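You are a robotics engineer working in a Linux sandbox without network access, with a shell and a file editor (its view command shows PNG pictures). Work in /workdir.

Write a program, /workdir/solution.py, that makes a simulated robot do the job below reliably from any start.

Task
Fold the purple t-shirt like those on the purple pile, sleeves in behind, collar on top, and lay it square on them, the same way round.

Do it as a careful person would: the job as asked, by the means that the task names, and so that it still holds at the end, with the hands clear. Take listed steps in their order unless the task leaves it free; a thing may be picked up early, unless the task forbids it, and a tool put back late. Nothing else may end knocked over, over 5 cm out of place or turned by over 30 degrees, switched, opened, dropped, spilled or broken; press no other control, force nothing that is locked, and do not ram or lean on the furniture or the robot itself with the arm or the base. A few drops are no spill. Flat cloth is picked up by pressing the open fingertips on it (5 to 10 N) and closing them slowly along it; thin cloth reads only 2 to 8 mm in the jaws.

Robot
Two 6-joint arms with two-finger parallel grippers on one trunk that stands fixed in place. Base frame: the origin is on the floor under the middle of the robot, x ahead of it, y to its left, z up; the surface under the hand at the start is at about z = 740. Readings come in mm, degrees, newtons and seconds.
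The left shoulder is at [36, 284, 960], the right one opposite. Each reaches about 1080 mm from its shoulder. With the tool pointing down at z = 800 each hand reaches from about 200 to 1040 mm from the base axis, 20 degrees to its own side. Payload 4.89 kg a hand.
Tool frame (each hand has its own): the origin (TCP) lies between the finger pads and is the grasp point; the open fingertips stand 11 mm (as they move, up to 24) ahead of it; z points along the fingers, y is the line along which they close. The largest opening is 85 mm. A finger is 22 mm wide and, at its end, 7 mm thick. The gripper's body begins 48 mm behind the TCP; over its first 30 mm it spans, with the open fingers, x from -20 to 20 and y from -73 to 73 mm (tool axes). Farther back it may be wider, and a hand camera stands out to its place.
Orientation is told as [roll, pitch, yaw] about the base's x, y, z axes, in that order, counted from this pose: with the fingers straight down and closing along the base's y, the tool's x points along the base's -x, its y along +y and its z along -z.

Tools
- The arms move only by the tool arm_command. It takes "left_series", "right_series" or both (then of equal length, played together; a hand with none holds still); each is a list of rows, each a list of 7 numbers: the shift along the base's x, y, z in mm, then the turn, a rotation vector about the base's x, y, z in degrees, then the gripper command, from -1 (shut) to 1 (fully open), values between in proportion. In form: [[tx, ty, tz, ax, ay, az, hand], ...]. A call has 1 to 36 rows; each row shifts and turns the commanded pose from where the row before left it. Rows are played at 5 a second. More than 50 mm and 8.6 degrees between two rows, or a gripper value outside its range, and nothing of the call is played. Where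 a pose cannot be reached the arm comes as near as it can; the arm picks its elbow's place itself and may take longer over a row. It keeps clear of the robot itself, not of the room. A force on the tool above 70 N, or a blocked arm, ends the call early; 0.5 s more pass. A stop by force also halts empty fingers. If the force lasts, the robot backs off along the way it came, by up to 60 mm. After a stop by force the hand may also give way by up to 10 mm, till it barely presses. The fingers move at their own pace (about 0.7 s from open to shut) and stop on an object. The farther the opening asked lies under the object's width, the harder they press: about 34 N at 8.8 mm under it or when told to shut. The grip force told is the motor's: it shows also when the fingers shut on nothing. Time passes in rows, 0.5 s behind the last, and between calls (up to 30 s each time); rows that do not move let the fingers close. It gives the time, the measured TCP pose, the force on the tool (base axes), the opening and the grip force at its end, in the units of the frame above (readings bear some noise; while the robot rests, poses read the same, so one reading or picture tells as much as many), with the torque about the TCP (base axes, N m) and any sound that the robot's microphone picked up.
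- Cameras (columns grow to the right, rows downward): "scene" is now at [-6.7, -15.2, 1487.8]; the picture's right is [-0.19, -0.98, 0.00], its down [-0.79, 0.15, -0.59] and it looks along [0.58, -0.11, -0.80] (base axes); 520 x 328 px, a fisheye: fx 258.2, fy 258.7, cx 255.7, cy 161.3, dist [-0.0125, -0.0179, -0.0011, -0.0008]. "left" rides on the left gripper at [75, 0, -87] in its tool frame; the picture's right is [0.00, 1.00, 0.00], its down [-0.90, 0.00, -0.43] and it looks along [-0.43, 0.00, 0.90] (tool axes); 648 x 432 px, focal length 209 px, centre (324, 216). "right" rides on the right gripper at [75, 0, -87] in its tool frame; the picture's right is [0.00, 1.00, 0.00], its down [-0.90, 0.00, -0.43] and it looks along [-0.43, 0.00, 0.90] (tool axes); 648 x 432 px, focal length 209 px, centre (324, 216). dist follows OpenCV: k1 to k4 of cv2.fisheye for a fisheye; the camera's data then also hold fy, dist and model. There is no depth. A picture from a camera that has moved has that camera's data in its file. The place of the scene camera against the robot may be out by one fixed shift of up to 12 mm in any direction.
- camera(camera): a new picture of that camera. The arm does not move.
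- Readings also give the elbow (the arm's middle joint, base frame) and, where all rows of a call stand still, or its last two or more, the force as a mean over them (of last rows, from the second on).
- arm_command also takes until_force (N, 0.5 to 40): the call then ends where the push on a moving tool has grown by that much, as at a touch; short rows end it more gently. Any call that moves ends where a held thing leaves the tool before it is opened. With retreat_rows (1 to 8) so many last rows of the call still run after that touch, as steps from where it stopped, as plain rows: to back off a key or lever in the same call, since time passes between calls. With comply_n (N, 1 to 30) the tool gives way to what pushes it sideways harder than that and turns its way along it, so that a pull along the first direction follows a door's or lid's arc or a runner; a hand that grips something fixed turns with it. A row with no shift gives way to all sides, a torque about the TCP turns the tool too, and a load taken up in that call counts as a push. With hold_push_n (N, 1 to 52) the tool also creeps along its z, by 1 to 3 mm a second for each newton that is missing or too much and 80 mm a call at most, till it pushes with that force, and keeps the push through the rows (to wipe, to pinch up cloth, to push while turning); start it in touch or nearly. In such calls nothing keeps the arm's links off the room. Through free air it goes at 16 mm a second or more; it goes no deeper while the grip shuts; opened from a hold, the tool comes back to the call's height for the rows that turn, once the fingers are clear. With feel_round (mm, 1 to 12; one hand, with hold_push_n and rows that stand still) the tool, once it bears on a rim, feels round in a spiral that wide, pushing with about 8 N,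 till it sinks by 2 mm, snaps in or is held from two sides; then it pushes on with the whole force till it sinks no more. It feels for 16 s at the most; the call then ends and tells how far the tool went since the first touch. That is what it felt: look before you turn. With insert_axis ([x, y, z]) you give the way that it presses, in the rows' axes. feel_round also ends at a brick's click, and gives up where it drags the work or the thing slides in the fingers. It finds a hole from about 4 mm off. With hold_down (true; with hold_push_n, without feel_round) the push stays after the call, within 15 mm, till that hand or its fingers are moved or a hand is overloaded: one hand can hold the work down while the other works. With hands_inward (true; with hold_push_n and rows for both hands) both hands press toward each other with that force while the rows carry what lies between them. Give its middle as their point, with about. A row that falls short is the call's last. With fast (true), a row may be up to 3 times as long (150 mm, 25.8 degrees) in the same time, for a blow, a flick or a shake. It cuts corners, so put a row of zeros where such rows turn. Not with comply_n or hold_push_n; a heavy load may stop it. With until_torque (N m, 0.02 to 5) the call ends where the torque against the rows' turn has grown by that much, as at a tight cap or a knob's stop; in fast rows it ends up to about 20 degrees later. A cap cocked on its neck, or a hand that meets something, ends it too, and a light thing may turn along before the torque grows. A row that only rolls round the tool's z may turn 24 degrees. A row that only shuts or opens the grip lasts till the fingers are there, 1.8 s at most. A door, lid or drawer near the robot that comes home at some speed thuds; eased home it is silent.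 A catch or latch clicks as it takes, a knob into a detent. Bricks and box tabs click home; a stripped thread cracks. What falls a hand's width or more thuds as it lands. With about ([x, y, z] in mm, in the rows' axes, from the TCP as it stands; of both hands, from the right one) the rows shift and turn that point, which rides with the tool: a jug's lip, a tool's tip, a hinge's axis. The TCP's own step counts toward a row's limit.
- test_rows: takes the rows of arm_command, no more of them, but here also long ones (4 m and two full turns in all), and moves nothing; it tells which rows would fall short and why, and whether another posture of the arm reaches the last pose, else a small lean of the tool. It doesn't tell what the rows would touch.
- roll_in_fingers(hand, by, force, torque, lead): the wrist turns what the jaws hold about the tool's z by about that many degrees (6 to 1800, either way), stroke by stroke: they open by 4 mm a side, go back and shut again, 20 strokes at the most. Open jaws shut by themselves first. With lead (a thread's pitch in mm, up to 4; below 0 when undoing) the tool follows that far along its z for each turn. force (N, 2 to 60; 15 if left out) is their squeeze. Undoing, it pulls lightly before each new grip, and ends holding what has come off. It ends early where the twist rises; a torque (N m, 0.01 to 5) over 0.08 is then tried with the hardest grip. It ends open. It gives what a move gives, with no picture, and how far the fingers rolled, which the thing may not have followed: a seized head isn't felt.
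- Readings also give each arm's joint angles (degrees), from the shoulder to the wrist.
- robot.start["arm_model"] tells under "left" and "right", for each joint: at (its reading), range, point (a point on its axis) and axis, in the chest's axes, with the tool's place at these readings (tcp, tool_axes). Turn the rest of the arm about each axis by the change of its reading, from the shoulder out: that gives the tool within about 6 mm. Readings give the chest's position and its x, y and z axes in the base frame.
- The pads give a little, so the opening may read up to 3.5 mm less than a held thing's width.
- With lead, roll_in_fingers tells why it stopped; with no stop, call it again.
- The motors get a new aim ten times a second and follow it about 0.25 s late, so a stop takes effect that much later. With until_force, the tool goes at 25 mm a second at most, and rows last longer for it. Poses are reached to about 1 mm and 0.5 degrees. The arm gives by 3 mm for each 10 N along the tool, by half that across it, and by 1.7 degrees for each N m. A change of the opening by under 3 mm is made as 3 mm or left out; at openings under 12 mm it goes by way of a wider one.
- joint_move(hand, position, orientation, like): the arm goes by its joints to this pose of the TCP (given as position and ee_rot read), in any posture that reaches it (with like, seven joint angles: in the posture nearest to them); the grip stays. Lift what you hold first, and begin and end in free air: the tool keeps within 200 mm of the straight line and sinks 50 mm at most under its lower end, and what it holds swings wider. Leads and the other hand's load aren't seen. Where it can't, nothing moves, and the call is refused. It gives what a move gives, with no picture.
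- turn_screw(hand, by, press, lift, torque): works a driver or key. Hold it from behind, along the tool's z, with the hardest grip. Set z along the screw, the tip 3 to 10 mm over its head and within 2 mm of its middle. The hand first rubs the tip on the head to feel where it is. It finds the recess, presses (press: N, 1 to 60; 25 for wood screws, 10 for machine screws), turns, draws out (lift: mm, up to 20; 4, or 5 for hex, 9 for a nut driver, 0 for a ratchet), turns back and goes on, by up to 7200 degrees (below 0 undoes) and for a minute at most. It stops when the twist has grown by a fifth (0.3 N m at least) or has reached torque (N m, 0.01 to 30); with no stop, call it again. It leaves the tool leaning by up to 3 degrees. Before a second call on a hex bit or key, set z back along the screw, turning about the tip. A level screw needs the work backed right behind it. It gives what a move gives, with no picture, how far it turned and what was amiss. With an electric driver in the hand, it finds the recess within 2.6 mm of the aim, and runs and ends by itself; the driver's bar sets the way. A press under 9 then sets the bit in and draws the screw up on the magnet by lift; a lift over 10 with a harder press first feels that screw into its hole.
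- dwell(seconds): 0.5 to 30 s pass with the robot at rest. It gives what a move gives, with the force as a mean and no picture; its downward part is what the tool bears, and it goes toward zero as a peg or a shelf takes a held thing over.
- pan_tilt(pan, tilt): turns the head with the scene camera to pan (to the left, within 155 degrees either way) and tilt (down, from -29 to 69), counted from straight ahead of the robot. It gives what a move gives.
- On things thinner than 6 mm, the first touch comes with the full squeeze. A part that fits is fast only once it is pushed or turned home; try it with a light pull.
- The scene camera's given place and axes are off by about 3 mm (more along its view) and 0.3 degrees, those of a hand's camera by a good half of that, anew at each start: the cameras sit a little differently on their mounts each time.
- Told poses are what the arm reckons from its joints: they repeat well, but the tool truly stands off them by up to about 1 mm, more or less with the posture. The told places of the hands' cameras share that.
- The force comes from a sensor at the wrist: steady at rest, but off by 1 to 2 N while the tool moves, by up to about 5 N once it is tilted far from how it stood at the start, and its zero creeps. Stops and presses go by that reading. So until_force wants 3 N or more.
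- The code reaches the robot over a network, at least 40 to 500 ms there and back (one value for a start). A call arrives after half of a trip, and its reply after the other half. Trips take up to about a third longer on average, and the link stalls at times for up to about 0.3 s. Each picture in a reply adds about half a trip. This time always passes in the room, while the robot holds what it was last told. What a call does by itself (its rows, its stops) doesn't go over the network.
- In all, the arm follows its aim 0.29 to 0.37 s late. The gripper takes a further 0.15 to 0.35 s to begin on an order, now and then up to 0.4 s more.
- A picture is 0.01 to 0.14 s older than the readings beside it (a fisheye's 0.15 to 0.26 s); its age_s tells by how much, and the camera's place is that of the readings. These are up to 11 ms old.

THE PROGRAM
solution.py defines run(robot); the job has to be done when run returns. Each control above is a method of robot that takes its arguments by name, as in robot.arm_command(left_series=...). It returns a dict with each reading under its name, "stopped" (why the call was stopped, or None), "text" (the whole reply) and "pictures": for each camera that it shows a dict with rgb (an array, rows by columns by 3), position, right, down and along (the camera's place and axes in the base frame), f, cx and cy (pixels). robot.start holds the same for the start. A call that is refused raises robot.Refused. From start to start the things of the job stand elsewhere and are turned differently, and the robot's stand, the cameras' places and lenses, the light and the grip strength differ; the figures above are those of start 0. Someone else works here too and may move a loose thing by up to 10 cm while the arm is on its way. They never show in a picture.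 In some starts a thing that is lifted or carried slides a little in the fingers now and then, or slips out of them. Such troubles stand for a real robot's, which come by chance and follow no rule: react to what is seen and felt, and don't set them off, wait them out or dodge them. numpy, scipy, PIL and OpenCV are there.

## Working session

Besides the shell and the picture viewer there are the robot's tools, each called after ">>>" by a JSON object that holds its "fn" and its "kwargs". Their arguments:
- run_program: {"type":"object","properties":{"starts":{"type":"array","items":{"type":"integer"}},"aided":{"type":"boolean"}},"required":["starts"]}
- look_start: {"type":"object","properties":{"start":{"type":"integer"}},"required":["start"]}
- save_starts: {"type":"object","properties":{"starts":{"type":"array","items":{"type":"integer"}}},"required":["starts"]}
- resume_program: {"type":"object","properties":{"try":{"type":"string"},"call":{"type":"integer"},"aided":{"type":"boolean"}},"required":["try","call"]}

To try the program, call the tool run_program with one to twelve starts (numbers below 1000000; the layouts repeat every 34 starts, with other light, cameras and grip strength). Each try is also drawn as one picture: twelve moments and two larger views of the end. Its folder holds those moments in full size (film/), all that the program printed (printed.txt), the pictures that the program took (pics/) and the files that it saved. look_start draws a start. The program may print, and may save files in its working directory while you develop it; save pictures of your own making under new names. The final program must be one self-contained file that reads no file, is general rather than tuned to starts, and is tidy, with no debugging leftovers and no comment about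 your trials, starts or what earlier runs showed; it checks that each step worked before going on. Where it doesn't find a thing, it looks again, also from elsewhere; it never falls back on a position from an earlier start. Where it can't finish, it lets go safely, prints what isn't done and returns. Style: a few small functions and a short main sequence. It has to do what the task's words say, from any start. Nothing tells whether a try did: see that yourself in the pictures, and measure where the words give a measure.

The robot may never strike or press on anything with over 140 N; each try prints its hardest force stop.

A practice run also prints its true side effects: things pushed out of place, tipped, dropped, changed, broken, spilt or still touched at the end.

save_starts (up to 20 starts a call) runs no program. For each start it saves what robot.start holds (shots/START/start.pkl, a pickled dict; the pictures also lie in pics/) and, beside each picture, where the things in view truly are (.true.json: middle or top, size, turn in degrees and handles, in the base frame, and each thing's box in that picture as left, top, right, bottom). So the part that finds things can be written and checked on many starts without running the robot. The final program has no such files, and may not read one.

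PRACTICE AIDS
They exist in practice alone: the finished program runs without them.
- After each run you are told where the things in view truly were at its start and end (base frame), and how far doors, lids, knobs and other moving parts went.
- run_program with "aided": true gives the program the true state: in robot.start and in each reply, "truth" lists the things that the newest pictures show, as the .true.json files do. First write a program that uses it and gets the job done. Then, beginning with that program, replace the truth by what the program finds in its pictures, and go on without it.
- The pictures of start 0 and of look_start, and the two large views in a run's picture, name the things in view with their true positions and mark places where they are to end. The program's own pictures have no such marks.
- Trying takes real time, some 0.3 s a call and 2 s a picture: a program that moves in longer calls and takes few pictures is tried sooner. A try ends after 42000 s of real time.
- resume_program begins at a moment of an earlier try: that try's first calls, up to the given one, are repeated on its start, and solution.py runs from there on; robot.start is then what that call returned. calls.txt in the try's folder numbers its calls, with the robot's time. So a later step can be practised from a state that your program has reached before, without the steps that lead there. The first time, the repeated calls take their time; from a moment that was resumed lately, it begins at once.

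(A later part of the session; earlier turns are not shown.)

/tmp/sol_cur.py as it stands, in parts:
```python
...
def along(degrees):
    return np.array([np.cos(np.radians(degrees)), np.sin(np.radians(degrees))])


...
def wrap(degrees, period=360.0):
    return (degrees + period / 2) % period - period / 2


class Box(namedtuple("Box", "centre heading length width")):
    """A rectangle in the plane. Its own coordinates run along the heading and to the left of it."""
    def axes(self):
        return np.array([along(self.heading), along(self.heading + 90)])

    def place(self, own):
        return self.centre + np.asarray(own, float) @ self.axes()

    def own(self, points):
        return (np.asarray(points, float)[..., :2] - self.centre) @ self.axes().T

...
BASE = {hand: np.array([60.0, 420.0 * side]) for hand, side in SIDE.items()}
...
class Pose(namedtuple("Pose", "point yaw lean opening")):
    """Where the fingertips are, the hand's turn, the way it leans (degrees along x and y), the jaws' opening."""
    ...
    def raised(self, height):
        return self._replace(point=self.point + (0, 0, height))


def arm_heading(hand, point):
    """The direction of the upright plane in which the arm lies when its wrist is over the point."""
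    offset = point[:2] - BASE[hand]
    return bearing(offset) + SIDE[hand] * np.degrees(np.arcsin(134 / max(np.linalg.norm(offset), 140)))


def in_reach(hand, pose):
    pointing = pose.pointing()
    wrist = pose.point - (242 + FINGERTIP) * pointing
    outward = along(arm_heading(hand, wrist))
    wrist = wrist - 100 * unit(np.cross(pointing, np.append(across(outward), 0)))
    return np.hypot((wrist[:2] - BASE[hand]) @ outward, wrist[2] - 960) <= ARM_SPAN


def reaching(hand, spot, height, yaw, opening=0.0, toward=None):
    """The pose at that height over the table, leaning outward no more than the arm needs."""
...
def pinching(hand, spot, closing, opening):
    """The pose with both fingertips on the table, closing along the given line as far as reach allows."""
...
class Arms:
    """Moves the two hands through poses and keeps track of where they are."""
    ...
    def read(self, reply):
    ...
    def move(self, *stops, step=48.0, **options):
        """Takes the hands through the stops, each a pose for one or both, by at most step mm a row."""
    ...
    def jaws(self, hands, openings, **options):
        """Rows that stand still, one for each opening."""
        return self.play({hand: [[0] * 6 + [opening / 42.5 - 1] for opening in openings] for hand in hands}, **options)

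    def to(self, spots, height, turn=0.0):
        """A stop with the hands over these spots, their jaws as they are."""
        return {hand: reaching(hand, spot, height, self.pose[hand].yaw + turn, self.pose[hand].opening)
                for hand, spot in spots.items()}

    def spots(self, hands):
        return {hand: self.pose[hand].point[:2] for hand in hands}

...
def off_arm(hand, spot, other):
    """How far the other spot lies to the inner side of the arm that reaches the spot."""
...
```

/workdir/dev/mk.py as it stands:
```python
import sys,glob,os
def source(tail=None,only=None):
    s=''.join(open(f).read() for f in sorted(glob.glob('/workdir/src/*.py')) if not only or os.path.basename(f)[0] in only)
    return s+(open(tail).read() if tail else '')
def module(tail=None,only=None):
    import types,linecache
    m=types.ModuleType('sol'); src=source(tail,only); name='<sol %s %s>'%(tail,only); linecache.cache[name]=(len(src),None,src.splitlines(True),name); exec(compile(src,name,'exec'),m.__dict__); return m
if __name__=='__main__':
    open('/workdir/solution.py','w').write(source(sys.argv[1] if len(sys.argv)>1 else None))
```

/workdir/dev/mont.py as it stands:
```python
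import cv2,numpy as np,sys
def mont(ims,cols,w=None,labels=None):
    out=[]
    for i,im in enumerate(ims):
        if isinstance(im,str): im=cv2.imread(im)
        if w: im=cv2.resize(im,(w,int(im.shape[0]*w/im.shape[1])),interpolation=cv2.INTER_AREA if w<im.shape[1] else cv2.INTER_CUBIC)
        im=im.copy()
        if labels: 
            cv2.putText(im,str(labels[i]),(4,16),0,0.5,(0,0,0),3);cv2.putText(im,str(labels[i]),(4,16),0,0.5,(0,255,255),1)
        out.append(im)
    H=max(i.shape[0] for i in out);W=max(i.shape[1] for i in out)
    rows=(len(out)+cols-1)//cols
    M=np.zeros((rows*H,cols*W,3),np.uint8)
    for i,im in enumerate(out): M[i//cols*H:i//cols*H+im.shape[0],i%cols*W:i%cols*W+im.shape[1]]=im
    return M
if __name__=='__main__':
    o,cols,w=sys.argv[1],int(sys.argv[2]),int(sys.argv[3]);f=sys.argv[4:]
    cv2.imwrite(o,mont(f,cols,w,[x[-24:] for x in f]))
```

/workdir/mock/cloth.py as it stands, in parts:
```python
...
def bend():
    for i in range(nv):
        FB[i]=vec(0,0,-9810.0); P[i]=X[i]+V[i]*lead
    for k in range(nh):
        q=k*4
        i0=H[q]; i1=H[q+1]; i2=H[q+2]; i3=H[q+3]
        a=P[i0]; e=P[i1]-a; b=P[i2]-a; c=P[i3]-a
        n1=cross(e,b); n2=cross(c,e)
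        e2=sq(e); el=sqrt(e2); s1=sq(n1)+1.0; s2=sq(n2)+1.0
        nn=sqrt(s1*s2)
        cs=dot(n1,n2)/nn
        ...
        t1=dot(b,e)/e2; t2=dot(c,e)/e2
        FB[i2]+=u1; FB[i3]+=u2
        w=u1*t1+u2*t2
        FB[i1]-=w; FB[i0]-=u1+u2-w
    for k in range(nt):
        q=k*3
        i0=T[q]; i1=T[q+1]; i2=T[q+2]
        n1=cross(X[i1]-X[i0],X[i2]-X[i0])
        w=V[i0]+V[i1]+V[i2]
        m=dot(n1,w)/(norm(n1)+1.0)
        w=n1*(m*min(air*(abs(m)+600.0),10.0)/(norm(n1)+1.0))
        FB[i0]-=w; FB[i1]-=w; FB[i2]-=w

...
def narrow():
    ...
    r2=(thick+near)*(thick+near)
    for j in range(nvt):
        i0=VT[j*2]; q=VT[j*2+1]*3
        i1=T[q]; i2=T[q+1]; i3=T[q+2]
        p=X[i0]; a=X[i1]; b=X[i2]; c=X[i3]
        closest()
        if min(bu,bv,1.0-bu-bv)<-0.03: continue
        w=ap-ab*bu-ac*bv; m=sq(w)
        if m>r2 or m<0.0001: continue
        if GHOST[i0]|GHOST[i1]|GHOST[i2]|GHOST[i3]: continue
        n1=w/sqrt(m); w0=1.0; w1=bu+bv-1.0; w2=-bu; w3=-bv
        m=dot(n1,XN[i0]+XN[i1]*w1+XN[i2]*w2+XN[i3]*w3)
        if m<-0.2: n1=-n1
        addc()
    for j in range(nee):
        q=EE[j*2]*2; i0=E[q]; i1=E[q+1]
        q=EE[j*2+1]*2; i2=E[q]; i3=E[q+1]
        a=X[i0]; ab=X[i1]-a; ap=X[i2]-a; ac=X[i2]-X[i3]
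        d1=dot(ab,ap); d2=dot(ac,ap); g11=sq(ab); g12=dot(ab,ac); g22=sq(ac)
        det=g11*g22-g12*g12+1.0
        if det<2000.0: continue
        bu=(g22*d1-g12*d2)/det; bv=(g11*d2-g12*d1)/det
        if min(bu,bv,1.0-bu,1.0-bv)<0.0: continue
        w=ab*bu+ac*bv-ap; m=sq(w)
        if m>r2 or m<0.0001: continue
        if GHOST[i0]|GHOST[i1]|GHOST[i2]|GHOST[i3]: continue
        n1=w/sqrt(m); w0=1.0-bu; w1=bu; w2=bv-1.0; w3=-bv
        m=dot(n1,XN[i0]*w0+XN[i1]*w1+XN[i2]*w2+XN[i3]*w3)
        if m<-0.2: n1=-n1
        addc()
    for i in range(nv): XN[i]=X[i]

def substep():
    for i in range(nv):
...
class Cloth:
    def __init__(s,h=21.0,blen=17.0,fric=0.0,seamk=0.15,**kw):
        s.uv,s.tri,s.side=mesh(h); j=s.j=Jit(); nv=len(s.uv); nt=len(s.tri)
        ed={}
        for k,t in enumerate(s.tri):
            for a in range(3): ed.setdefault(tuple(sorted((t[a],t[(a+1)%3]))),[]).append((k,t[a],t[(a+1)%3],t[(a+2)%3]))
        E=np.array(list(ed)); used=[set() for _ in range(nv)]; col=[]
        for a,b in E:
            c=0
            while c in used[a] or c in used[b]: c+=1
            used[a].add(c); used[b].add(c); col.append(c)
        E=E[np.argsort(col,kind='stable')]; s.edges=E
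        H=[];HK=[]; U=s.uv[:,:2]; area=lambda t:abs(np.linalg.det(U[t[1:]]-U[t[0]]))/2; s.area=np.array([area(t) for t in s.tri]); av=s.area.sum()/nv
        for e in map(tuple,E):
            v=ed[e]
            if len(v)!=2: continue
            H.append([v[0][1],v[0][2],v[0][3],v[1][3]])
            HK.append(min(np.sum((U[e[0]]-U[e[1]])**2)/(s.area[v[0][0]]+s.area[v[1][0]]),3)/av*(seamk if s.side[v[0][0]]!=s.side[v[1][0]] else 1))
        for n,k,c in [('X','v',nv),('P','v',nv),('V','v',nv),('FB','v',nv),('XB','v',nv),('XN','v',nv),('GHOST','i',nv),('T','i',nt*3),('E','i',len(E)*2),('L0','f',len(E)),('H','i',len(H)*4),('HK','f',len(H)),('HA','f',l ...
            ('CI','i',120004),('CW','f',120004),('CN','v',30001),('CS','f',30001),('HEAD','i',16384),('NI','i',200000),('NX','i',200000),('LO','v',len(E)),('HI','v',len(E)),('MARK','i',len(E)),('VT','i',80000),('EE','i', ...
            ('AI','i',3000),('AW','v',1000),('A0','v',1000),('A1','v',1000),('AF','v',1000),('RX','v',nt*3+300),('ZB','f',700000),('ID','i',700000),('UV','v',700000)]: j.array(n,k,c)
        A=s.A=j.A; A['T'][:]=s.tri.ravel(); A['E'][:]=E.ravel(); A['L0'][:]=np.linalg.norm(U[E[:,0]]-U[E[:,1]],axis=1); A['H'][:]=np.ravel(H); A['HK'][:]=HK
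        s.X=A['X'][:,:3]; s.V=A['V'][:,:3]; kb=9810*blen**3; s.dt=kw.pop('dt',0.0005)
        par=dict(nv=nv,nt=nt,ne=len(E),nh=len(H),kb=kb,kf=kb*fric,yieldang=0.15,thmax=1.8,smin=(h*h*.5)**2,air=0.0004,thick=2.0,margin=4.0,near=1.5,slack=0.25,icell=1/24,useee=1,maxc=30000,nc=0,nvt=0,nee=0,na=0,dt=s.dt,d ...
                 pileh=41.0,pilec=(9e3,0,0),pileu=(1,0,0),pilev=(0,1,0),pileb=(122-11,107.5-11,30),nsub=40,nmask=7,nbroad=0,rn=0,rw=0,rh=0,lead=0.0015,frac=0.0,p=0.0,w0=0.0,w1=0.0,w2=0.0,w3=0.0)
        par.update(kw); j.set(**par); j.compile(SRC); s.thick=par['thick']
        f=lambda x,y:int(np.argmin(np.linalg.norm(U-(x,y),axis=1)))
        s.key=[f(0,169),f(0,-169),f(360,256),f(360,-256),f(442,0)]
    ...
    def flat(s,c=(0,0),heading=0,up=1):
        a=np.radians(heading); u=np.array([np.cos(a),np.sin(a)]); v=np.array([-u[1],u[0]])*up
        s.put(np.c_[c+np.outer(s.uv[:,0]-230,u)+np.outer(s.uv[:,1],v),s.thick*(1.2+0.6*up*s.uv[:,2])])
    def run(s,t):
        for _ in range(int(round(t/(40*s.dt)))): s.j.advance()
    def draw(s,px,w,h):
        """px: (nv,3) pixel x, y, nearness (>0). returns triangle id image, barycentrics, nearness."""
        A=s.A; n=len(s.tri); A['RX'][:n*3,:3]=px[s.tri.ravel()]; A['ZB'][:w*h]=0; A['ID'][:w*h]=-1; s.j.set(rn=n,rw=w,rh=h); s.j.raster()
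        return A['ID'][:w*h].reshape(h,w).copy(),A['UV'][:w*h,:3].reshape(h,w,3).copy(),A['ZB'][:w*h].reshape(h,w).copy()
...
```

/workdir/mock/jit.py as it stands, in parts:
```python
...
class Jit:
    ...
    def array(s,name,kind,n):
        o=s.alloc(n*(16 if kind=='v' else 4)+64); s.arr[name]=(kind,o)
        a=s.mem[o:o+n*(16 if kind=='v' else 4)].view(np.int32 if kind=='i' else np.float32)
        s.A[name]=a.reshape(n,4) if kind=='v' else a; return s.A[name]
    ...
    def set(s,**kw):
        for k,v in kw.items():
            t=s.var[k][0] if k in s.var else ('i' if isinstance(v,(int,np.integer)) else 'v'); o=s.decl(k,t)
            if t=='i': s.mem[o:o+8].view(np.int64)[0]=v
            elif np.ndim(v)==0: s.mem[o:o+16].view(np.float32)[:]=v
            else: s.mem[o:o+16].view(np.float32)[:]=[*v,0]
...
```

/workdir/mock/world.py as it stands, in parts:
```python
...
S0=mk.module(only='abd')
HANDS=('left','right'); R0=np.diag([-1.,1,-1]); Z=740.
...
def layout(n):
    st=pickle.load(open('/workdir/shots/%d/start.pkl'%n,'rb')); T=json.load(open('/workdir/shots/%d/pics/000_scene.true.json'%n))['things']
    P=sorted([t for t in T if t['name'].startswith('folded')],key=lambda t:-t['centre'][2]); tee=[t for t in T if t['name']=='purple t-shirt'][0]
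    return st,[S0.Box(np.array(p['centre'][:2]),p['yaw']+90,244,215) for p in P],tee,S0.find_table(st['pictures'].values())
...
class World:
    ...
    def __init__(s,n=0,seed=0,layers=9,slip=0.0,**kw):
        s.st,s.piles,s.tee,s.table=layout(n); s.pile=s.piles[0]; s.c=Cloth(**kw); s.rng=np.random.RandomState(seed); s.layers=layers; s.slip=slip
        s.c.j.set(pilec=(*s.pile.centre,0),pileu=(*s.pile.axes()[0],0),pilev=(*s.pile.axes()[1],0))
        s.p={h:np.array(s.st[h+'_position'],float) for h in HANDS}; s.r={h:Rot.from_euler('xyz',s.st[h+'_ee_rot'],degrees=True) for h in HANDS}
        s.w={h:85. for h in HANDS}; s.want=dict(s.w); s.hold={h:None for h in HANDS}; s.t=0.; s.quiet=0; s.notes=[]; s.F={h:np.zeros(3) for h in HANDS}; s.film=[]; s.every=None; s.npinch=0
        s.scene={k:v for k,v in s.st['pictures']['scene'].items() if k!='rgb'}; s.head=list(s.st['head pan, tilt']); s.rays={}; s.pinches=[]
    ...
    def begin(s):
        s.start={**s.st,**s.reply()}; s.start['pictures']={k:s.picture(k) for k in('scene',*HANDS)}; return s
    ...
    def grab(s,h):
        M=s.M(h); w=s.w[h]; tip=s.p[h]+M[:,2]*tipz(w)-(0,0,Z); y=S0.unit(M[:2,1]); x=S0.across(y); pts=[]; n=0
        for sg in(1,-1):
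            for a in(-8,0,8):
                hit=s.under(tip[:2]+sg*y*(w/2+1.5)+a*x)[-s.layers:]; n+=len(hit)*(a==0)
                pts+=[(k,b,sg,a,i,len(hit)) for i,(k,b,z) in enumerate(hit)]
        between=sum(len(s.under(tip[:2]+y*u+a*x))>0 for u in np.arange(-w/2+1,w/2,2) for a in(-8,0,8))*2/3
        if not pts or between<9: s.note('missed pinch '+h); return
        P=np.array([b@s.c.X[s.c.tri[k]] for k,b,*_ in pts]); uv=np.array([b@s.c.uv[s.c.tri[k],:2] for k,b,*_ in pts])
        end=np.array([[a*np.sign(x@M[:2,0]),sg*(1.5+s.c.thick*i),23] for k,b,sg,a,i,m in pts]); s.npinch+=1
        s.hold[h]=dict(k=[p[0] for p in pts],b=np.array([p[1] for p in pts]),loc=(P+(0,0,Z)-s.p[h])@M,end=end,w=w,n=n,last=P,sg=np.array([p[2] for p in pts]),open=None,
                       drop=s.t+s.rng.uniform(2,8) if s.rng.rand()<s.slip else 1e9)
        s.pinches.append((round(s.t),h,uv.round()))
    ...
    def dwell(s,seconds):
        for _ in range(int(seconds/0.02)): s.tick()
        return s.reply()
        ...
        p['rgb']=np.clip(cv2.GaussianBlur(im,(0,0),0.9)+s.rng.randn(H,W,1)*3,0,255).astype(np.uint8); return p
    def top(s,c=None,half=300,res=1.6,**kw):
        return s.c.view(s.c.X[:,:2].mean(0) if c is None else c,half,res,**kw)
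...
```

View /tmp/m.png

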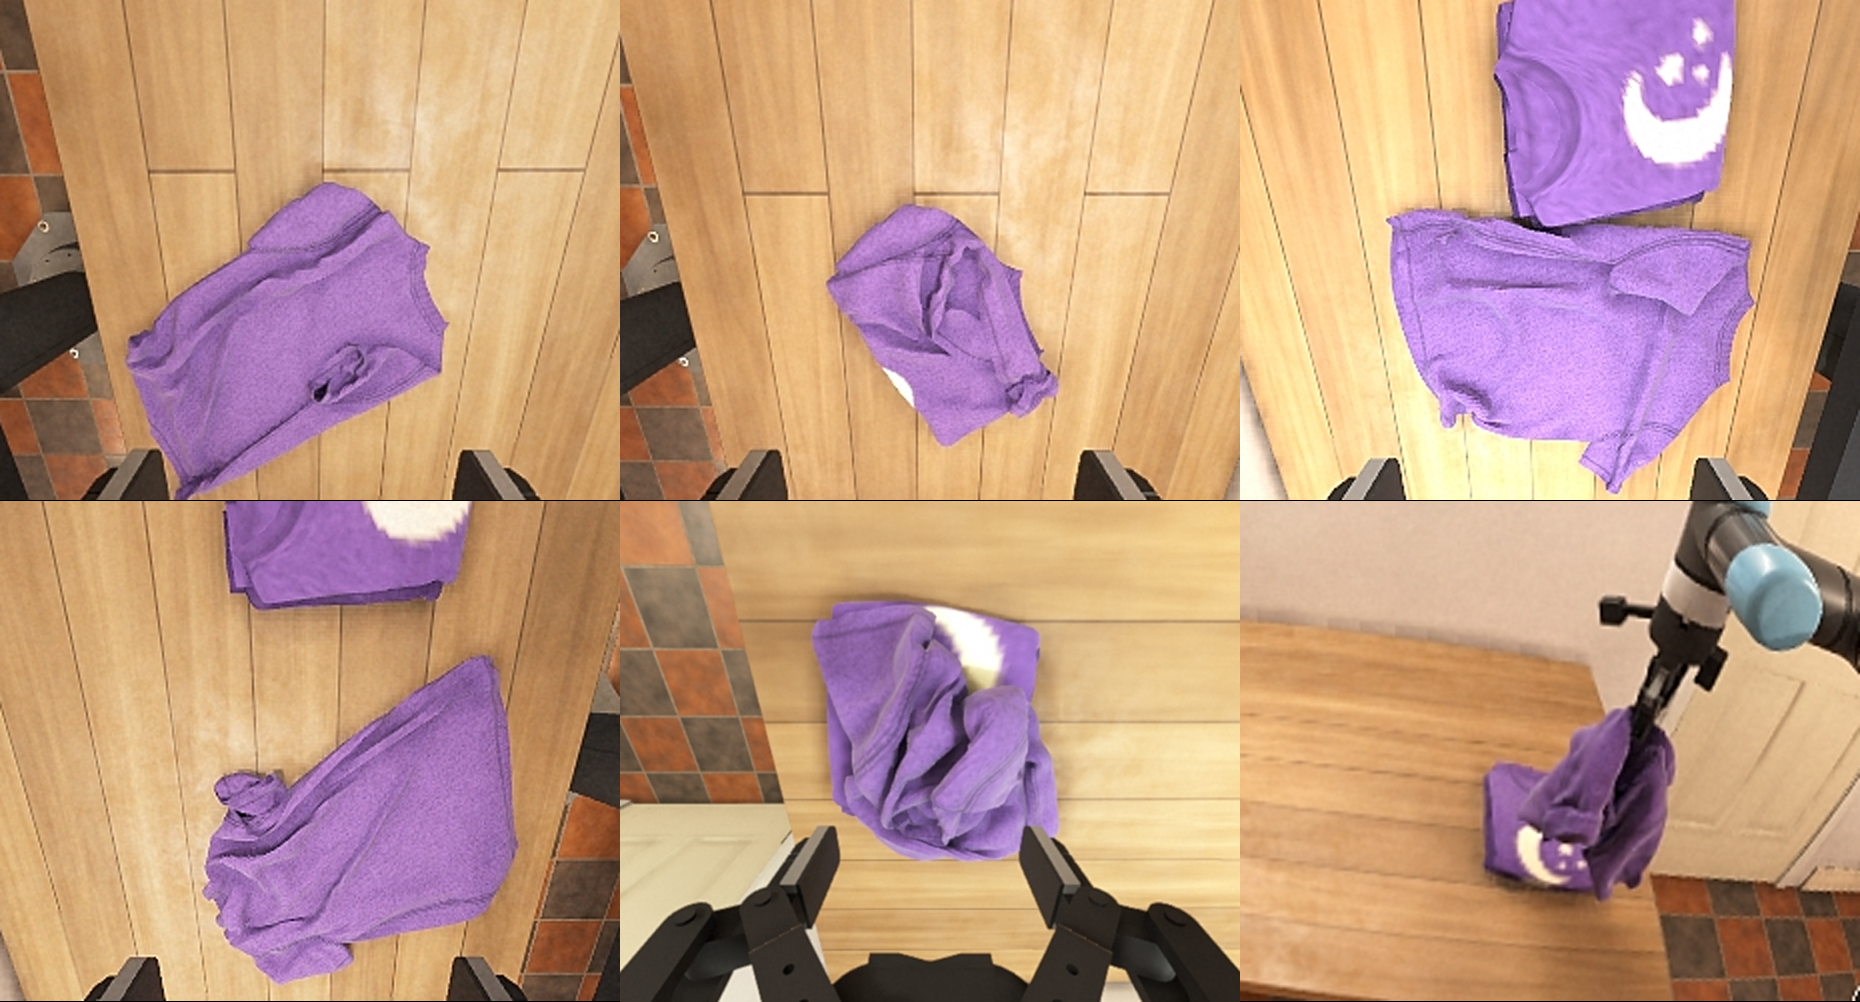

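```bash
cd /workdir/mock && cat > /tmp/r.py <<'E'
import sys;sys.path.insert(0,'/workdir/mock')
from world import *
S=S0
def need(h,p,z):
    point=np.append(p,740+z); t=S.along(S.arm_heading(h,point))
    for l in range(0,92,3):
        if S.in_reach(h,S.Pose(point,0,l*t,0)): return l
    return 99
for n in range(34):
    st,P,tee,T=layout(n); p=P[0]; c=np.array(tee['centre'][:2])
    print(n,'pile',p.centre.astype(int),int(p.heading),'tab',T.centre.astype(int),int(S.wrap(T.heading-90,180)),int(T.width),'heap',c.astype(int),'L far/near',[int(np.linalg.norm(p.place(q)-S.BASE['left'])) for q in((122,85),(-110,85))],need('left',p.place((122,85)),270),need('left',p.place((-110,85)),50),'R',need('right',p.place((122,-85)),270),int(np.linalg.norm(p.place((-110,-85))-S.BASE['right'])),'room',int(S.off_arm('left',p.place((0,85)),p.place((0,-85)))))
E
python3 /tmp/r.py
```

```text
Traceback (most recent call last):
  File "/tmp/r.py", line 11, in <module>
    print(n,'pile',p.centre.astype(int),int(p.heading),'tab',T.centre.astype(int),int(S.wrap(T.heading-90,180)),int(T.width),'heap',c.astype(int),'L far/near',[int(np.linalg.norm(p.place(q)-S.BASE['left'])) for q in((122,85),(-110,85))],need('left',p.place((122,85)),270),need('left',p.place((-110,85)),50),'R',need('right',p.place((122,-85)),270),int(np.linalg.norm(p.place((-110,-85))-S.BASE['right'])),'room',int(S.off_arm('left',p.place((0,85)),p.place((0,-85)))))
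                                                                                                                                                                                                                                                                                                                                                                                                                                ^^^^^^^^^
AttributeError: module 'sol' has no attribute 'off_arm'
```

```bash
cd /workdir/mock && sed -i 's/^S=S0/S=mk.module()/' /tmp/r.py && python3 /tmp/r.py
```

```text
0 pile [ 500 -315] 14 tab [640 342] 0 816 heap [530 -15] L far/near [823, 747] 0 0 R 0 353 room 170
1 pile [ 526 -178] -39 tab [999  97] -45 816 heap [687   4] L far/near [864, 634] 3 0 R 0 408 room 169
2 pile [ 473 -192] 4 tab [626 204] 0 732 heap [455 121] L far/near [740, 611] 0 0 R 0 337 room 169
3 pile [ 724 -675] 2 tab [842 -48] 0 804 heap [ 719 -363] L far/near [1274, 1153] 99 99 R 3 654 room 170
4 pile [ 482 -256] 19 tab [617 285] 0 768 heap [476  45] L far/near [754, 694] 0 0 R 0 348 room 170
5 pile [ 550 -241] -1 tab [686 264] 0 804 heap [498  50] L far/near [842, 689] 0 0 R 0 390 room 169
6 pile [ 610 -174] -48 tab [1083  120] -43 816 heap [797  40] L far/near [936, 706] 18 0 R 0 494 room 168
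7 pile [ 681 -274] -3 tab [830 385] 1 804 heap [630  44] L far/near [968, 793] 24 0 R 0 511 room 170
8 pile [ 490 -215] 9 tab [644 450] 0 816 heap [492  39] L far/near [756, 646] 0 0 R 0 350 room 169
9 pile [ 548 -153] 15 tab [638 342] 0 804 heap [464 122] L far/near [742, 631] 0 0 R 0 432 room 169
10 pile [ 448 -210] 16 tab [644 294] 0 804 heap [480  88] L far/near [705, 633] 0 0 R 0 321 room 169
11 pile [ 498 -263] 11 tab [656 288] 0 792 heap [553  52] L far/near [790, 695] 0 0 R 0 350 room 170
12 pile [ 721 -194] 4 tab [787 359] 0 816 heap [616  68] L far/near [935, 765] 18 0 R 0 572 room 169
13 pile [461 -62] -44 tab [1004  195] -43 804 heap [751  63] L far/near [745, 513] 0 0 R 0 456 room 169
14 pile [ 784 -458] -5 tab [827 157] 0 804 heap [ 708 -169] L far/near [1172, 1000] 99 24 R 0 617 room 170
15 pile [ 505 -250] 4 tab [726 407] 0 828 heap [626  40] L far/near [804, 678] 0 0 R 0 349 room 169
16 pile [632 -68] -4 tab [740 540] 0 804 heap [602 261] L far/near [811, 612] 0 0 R 0 532 room 169
17 pile [ 546 -356] 4 tab [639 145] 0 804 heap [453 -42] L far/near [910, 790] 12 0 R 0 383 room 169
18 pile [ 593 -311] 1 tab [717 178] 0 768 heap [588  13] L far/near [917, 772] 15 0 R 0 425 room 169
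19 pile [469  -7] -6 tab [710 570] 0 780 heap [514 270] L far/near [645, 452] 0 0 R 0 447 room 169
20 pile [ 711 -196] 2 tab [790 322] 0 804 heap [612  61] L far/near [932, 758] 18 0 R 0 560 room 170
21 pile [ 591 -251] 9 tab [739 238] 0 816 heap [534 -12] L far/near [854, 729] 3 0 R 0 440 room 169
22 pile [ 449 -336] -4 tab [638 118] 1 816 heap [463 -64] L far/near [853, 722] 3 0 R 0 273 room 169
23 pile [ 527 -161] -52 tab [975  64] -45 804 heap [702  56] L far/near [872, 642] 6 0 R 0 443 room 168
24 pile [ 534 -361] -2 tab [656 234] 0 804 heap [ 511 -109] L far/near [921, 783] 15 0 R 0 361 room 170
25 pile [ 368 -238] -6 tab [602 257] 0 804 heap [497  27] L far/near [731, 599] 0 0 R 0 218 room 169
26 pile [ 447 -252] -13 tab [609 401] 0 816 heap [421  61] L far/near [809, 638] 0 0 R 0 282 room 170
27 pile [ 573 -173] -6 tab [692 378] 0 816 heap [491 140] L far/near [827, 645] 0 0 R 0 431 room 169
28 pile [ 585 -243] -53 tab [1049   -7] -45 828 heap [821 -16] L far/near [973, 742] 27 0 R 0 445 room 168
29 pile [ 399 -122] -2 tab [602 498] 0 804 heap [493 203] L far/near [654, 509] 0 0 R 0 313 room 170
30 pile [ 499 -325] 7 tab [608 249] 0 804 heap [396  16] L far/near [848, 745] 0 0 R 0 340 room 169
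31 pile [ 655 -340] -5 tab [740 120] 0 804 heap [660 -75] L far/near [997, 828] 30 0 R 0 478 room 170
32 pile [ 453 -485] -38 tab [ 904 -344] -44 792 heap [ 707 -307] L far/near [1061, 849] 51 0 R 0 261 room 169
33 pile [ 536 -251] 4 tab [692 342] 0 804 heap [602  49] L far/near [827, 694] 0 0 R 0 379 room 169
```

```bash
cd /workdir/mock && python3 - <<'E'
s=open('cloth.py').read()
s=s.replace("FB[i]=vec(0,0,-9810.0); P[i]=X[i]+V[i]*lead","FB[i]=vec(0,0,-9810.0); P[i]=X[i]+V[i]*lead; VN[i]=vec(0,0,0)")
s=s.replace("        w=V[i0]+V[i1]+V[i2]\n","        VN[i0]+=n1; VN[i1]+=n1; VN[i2]+=n1\n        w=V[i0]+V[i1]+V[i2]\n")
s=s.replace("""        if m>r2 or m<0.0001: continue
        if GHOST[i0]|GHOST[i1]|GHOST[i2]|GHOST[i3]: continue
        n1=w/sqrt(m); w0=1.0; w1=bu+bv-1.0; w2=-bu; w3=-bv
        m=dot(n1,XN[i0]+XN[i1]*w1+XN[i2]*w2+XN[i3]*w3)
        if m<-0.2: n1=-n1
""","""        if m<0.0001: continue
        n1=w/sqrt(m); w0=1.0; w1=bu+bv-1.0; w2=-bu; w3=-bv
        e=U[i1]*w1+U[i2]*w2+U[i3]*w3; c=U[i0]+e; d=0.0
        if U[i0].z*e.z>0.3 and c.x*c.x+c.y*c.y<twin:
            n2=cross(ab,ac)
            if dot(n2,VN[i0])<0 and dot(n2,n1)>0: d=1.0
        elif dot(n1,XN[i0]+XN[i1]*w1+XN[i2]*w2+XN[i3]*w3)<-0.2: d=1.0
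        if d>0: n1=-n1
        elif m>r2: continue
""")
s=s.replace("""        if GHOST[i0]|GHOST[i1]|GHOST[i2]|GHOST[i3]: continue
        n1=w/sqrt(m); w0=1.0-bu; w1=bu; w2=bv-1.0; w3=-bv
        m=dot(n1,XN[i0]*w0+XN[i1]*w1+XN[i2]*w2+XN[i3]*w3)
        if m<-0.2: n1=-n1
""","""        n1=w/sqrt(m); w0=1.0-bu; w1=bu; w2=bv-1.0; w3=-bv
        e=U[i2]*w2+U[i3]*w3; b=U[i0]*w0+U[i1]*w1; c=b+e
        if b.z*e.z>0.1 and c.x*c.x+c.y*c.y<twin:
            if dot(n1,VN[i0]*w0+VN[i1]*w1+VN[i2]*w2+VN[i3]*w3)<0: continue
        elif c.x*c.x+c.y*c.y<twin: continue
        elif dot(n1,XN[i0]*w0+XN[i1]*w1+XN[i2]*w2+XN[i3]*w3)<-0.2: n1=-n1
""")
s=s.replace("('GHOST','i',nv)","('VN','v',nv),('U','v',nv)").replace("A['HK'][:]=HK","A['HK'][:]=HK; A['U'][:,:3]=s.uv").replace("lead=0.0015,","lead=0.0015,twin=900.0,")
s=s.replace("def __init__(s,h=21.0,blen=17.0,fric=0.0,","def __init__(s,h=18.0,blen=14.0,fric=0.3,")
open('cloth.py','w').write(s)
s=open('world.py').read()
s=s.replace("sg*(1.5+s.c.thick*i),23]","sg*(2.5+s.c.thick*i),23]")
s=s.replace("    def top(s,","""    def neat(s,pile=None):
        c=s.c; B=pile or s.pile; o=B.own(c.X); n=260; ids,bar,z=c.draw(np.c_[o/2+n/2,1000+c.X[:,2]],n,n); m=ids>=0; z=z[m]-1000-(41 if pile is None else 0)
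        q=(np.argwhere(m)[:,::-1]-n/2)*2.; lo,hi=q.min(0),q.max(0); core=[]
        for ax in(0,1):
            cnt=m.sum(ax); k=np.flatnonzero(cnt>0.5*np.percentile(cnt[cnt>0],75)); core.append((k[[0,-1]]-n/2)*2.)
        core=np.array(core); out=np.r_[core[:,0]-lo,hi-core[:,1]].max(); uv=(c.uv[c.tri[ids[m]],:2]*bar[m][...,None]).sum(1); fr=c.side[ids[m]]>0
        neck=o[np.argmin(np.linalg.norm(c.uv-(412,0,1),axis=1)+99*(c.uv[:,2]<1))]
        r=dict(L=hi[0]-lo[0],W=hi[1]-lo[1],edge=np.abs(np.r_[lo+(122,107.5),hi-(122,107.5)]).max(),out=out,fill=100*m.sum()*4/np.prod(hi-lo+2),zmax=z.max(),zsd=z.std(),neckx=neck[0],necky=neck[1],chest=100*(fr&(uv[:,0]>200)&(np.abs(uv[:,1])<135)).mean())
        return {k:round(float(v)) for k,v in r.items()}
    def top(s,""")
open('world.py','w').write(s)
E
cat > par.py <<'E'
import multiprocessing as mp,traceback
def _c(a):
    try: return _f(*a[0],**a[1])
    except Exception: traceback.print_exc(); return None
def pmap(f,jobs):
    global _f; _f=f
    with mp.get_context('fork').Pool(2,maxtasksperchild=1) as p: return p.map(_c,[((),j) if isinstance(j,dict) else (j,{}) for j in jobs],1)
E
cat > t1.py <<'E'
from world import *
from par import pmap
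import time
S=mk.module(); globals().update({k:v for k,v in vars(S).items() if k[0]!='_'})
def pinch(A,grasps,w=36):
    P={h:pinching(h,s,c,w) for h,(s,c) in grasps.items()}
    A.move({h:p.raised(90) for h,p in P.items()},{h:p.raised(7) for h,p in P.items()})
    A.jaws(P,[w,0],hold_push_n=7,insert_axis=[0,0,-1])
def lean(A,spots,z,v): return {h:A.pose[h]._replace(point=np.append(p,740+z),lean=np.array(v,float)) for h,p in spots.items()}
def section(W,F,ax,vals,half=190,res=1.0):
    c=W.c; o=np.c_[F.own(c.X),c.X[:,2]]; im=np.full((int(110/res)*len(vals),int(2*half/res),3),255,np.uint8); mid=o[:,1-ax].mean()
    for n,v in enumerate(vals):
        d=o[c.tri,ax]-v
        for k in np.flatnonzero((d.min(1)<0)&(d.max(1)>0)):
            pts=[o[c.tri[k,i]]+(o[c.tri[k,j]]-o[c.tri[k,i]])*d[k,i]/(d[k,i]-d[k,j]) for i,j in((0,1),(1,2),(2,0)) if d[k,i]*d[k,j]<0]
            cv2.line(im,*[(int((p[1-ax]-mid+half)/res*8),int(((n+1)*110-8-p[2]*1.5)/res*8)) for p in pts[:2]],(160,30,160) if c.side[k]>0 else (200,130,0),1,cv2.LINE_AA,3)
    return im
def bare(c,h,up=1,**kw):
    W=World(0,**kw); W.c.j.set(pilec=(9e3,0,0)); W.pile=Box(np.array([9e3,0]),0,1,1); W.c.flat(c,h,up); W.c.run(0.3); W.begin(); return W,Arms(W),Box(np.array(c)-230*along(h),h,0,0)
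def test(path,line=104,op=24,**kw):
    W,A,F=bare((600,100),90,**kw); ims=[]
    pinch(A,{'left':(F.place((412,line)),F.axes()[1]),'right':(F.place((14,line)),F.axes()[1])})
    at=lambda y,z,t=0:lean(A,{'left':F.place((412,y-200)),'right':F.place((14,y-200))},z,-t*F.axes()[1])
    A.move(at(220,150),at(170,380),step=40); W.dwell(.5)
    A.move(at(150,345),at(60,250),at(0,190),at(0,190),step=30)
    A.move(*[at(*p) for p in path],step=30); ims.append(section(W,F,0,(14,120,330)))
    A.jaws(HANDS,[op]); A.move({h:A.pose[h].raised(100) for h in HANDS}); ims+=[section(W,F,0,(14,120,330)),W.top(half=270),W.top(half=270,el=-90)]; print(kw,W.notes,W.t); return ims
if __name__=='__main__':
    t=time.time()
    P=[[(70,170),(130,90),(140,45,10),(160,15,20),(205,8,25)],
       [(70,170,15),(130,100,35),(160,45,45),(205,14,45)],
       [(70,170),(130,90),(135,40),(160,8),(205,3)],
       [(70,170),(130,90),(135,40),(160,15),(235,3)]]
    R=pmap(test,[dict(path=p) for p in P])
    cv2.imwrite('/tmp/m.png',mont(sum(R,[]),4)); print(time.time()-t)
E
python3 t1.py
```

```text
{} [] 15.739999999999753
{} [] 15.939999999999749
{} [] 15.939999999999749
{} [] 16.139999999999745
14.82879090309143
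```

View /tmp/m.png

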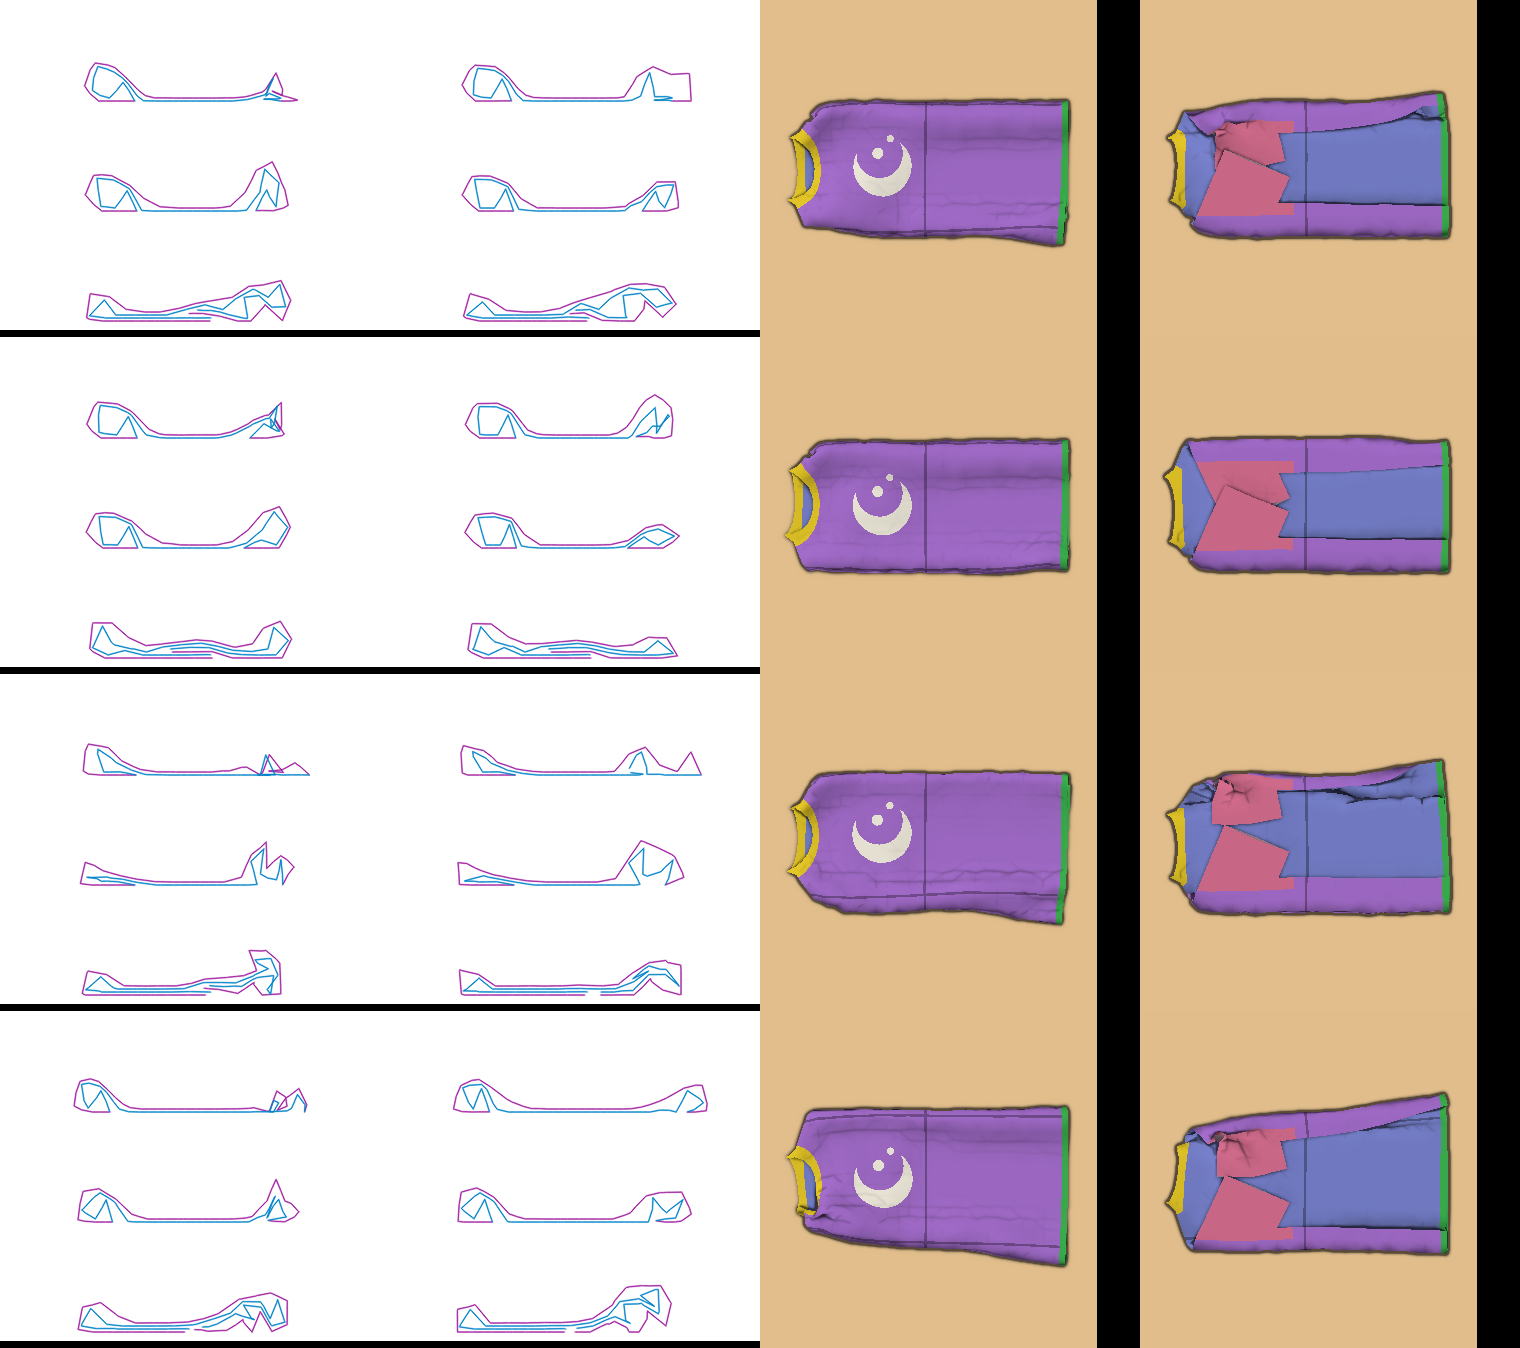

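```bash
cd /workdir/mock && cat > t2.py <<'E'
from t1 import *
def cfold(W,A,F,line=104):
    pinch(A,{'left':(F.place((412,line)),F.axes()[1]),'right':(F.place((14,line)),F.axes()[1])})
    at=lambda y,z,t=0:lean(A,{'left':F.place((412,y-200)),'right':F.place((14,y-200))},z,-t*F.axes()[1])
    A.move(at(220,150),at(170,380),step=40); W.dwell(.5)
    A.move(at(150,345),at(60,250),at(0,190),at(0,190),step=30)
    A.move(*[at(*p) for p in [(70,170,15),(130,100,35),(160,45,45),(205,14,45)]],step=30)
    A.jaws(HANDS,[24]); A.move({h:A.pose[h].raised(100) for h in HANDS}); A.move({h:A.pose[h].raised(50)._replace(lean=np.zeros(2)) for h in HANDS})
def strip(**kw):
    W,A,F=bare((600,100),90,**kw); cfold(W,A,F); o=F.own(W.c.X); o[:,1]-=(o[:,1].min()+o[:,1].max())/2
    P=W.piles[0]=Box(np.array([600,-200.]),0,244,215); W.pile=P; W.c.j.set(pilec=(*P.centre,0),pileu=(1,0,0),pilev=(0,1,0))
    F=Box(np.array([380,100.]),0,0,0); W.c.X[:,:2]=F.place(o); W.c.A['XN'][:]=W.c.A['X']; return W,A,F,P
def test(mode,tilt=0,y=80,w=36,end=14,**kw):
    W,A,F,P=strip(**kw); ims=[]
    ys={'left':y,'right':-y} if mode!='one' else {'right':0}
    if mode=='one': A.move({'left':reaching('left',np.array([400,500.]),400,0,85)})
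    at=lambda a,z,t=0:lean(A,{h:P.place((a,v)) for h,v in ys.items()},41+z,t*P.axes()[0])
    if mode in('mid','one'):
        pinch(A,{h:(F.place((222,v)),F.axes()[0]) for h,v in ys.items()},w)
        A.move(A.to(A.spots(ys),310),step=30); A.move(at(118,265),step=40); W.dwell(.5); ims.append(W.top(el=0,az=0,zc=200,half=200,res=1.2))
        A.move(at(112,222),at(60,190),at(-30,115,tilt*.5),at(-85,55,tilt),at(-108,end,tilt),step=25)
    else:
        pinch(A,{h:(F.place((408,v)),F.axes()[0]) for h,v in ys.items()},w)
        A.move(A.to({h:p-(200,0) for h,p in A.spots(ys).items()},300),A.to({h:p-(300,0) for h,p in A.spots(ys).items()},470),step=30); A.move(at(118,440),step=40); W.dwell(.5); ims.append(W.top(el=0,az=0,zc=260,half=240,res=1.44))
        A.move(at(112,395),at(60,360),at(-115,190),at(-115,190),at(-40,165),at(30,100,-tilt/2),at(72,end,-tilt),step=25)
    A.jaws(ys,[24]); A.move({h:A.pose[h].raised(100) for h in ys}); W.dwell(.5)
    ims+=[section(W,P,1,(80,0,-80)),W.top(P.centre,200,1.2),W.top(P.centre,200,1.2,el=-90)]; print(mode,tilt,kw,W.notes,W.neat()); return ims
if __name__=='__main__':
    R=pmap(test,[dict(mode='mid'),dict(mode='mid',tilt=40),dict(mode='mid',tilt=40,layers=2),dict(mode='top',tilt=30),dict(mode='one',tilt=40)])
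    cv2.imwrite('/tmp/m.png',mont(sum(R,[]),4))
E
time python3 t2.py
```

```text
mid 0 {} [(25.3, 'out of reach left [ 711. -103. 1046.]')] {'L': 230, 'W': 262, 'edge': 60, 'out': 26, 'fill': 74, 'zmax': 65, 'zsd': 20, 'neckx': 20, 'necky': -15, 'chest': 78}
mid 40 {} [(25.3, 'out of reach left [ 711. -103. 1046.]')] {'L': 226, 'W': 272, 'edge': 88, 'out': 52, 'fill': 66, 'zmax': 50, 'zsd': 18, 'neckx': -75, 'necky': -75, 'chest': 68}
mid 40 {'layers': 2} [(25.3, 'out of reach left [ 711. -103. 1046.]')] {'L': 236, 'W': 298, 'edge': 42, 'out': 20, 'fill': 83, 'zmax': 39, 'zsd': 11, 'neckx': 60, 'necky': -15, 'chest': 85}
top 30 {} [(27.1, 'out of reach left [ 660.  -45. 1218.]'), (34.3, 'out of reach left [ 659. -120.  821.]')] {'L': 236, 'W': 296, 'edge': 46, 'out': 26, 'fill': 82, 'zmax': 39, 'zsd': 15, 'neckx': 82, 'necky': 4, 'chest': 78}
one 40 {} [] {'L': 246, 'W': 278, 'edge': 42, 'out': 40, 'fill': 64, 'zmax': 56, 'zsd': 17, 'neckx': 64, 'necky': -11, 'chest': 85}
real	0m56.780s
user	1m43.686s
sys	0m0.675s
```

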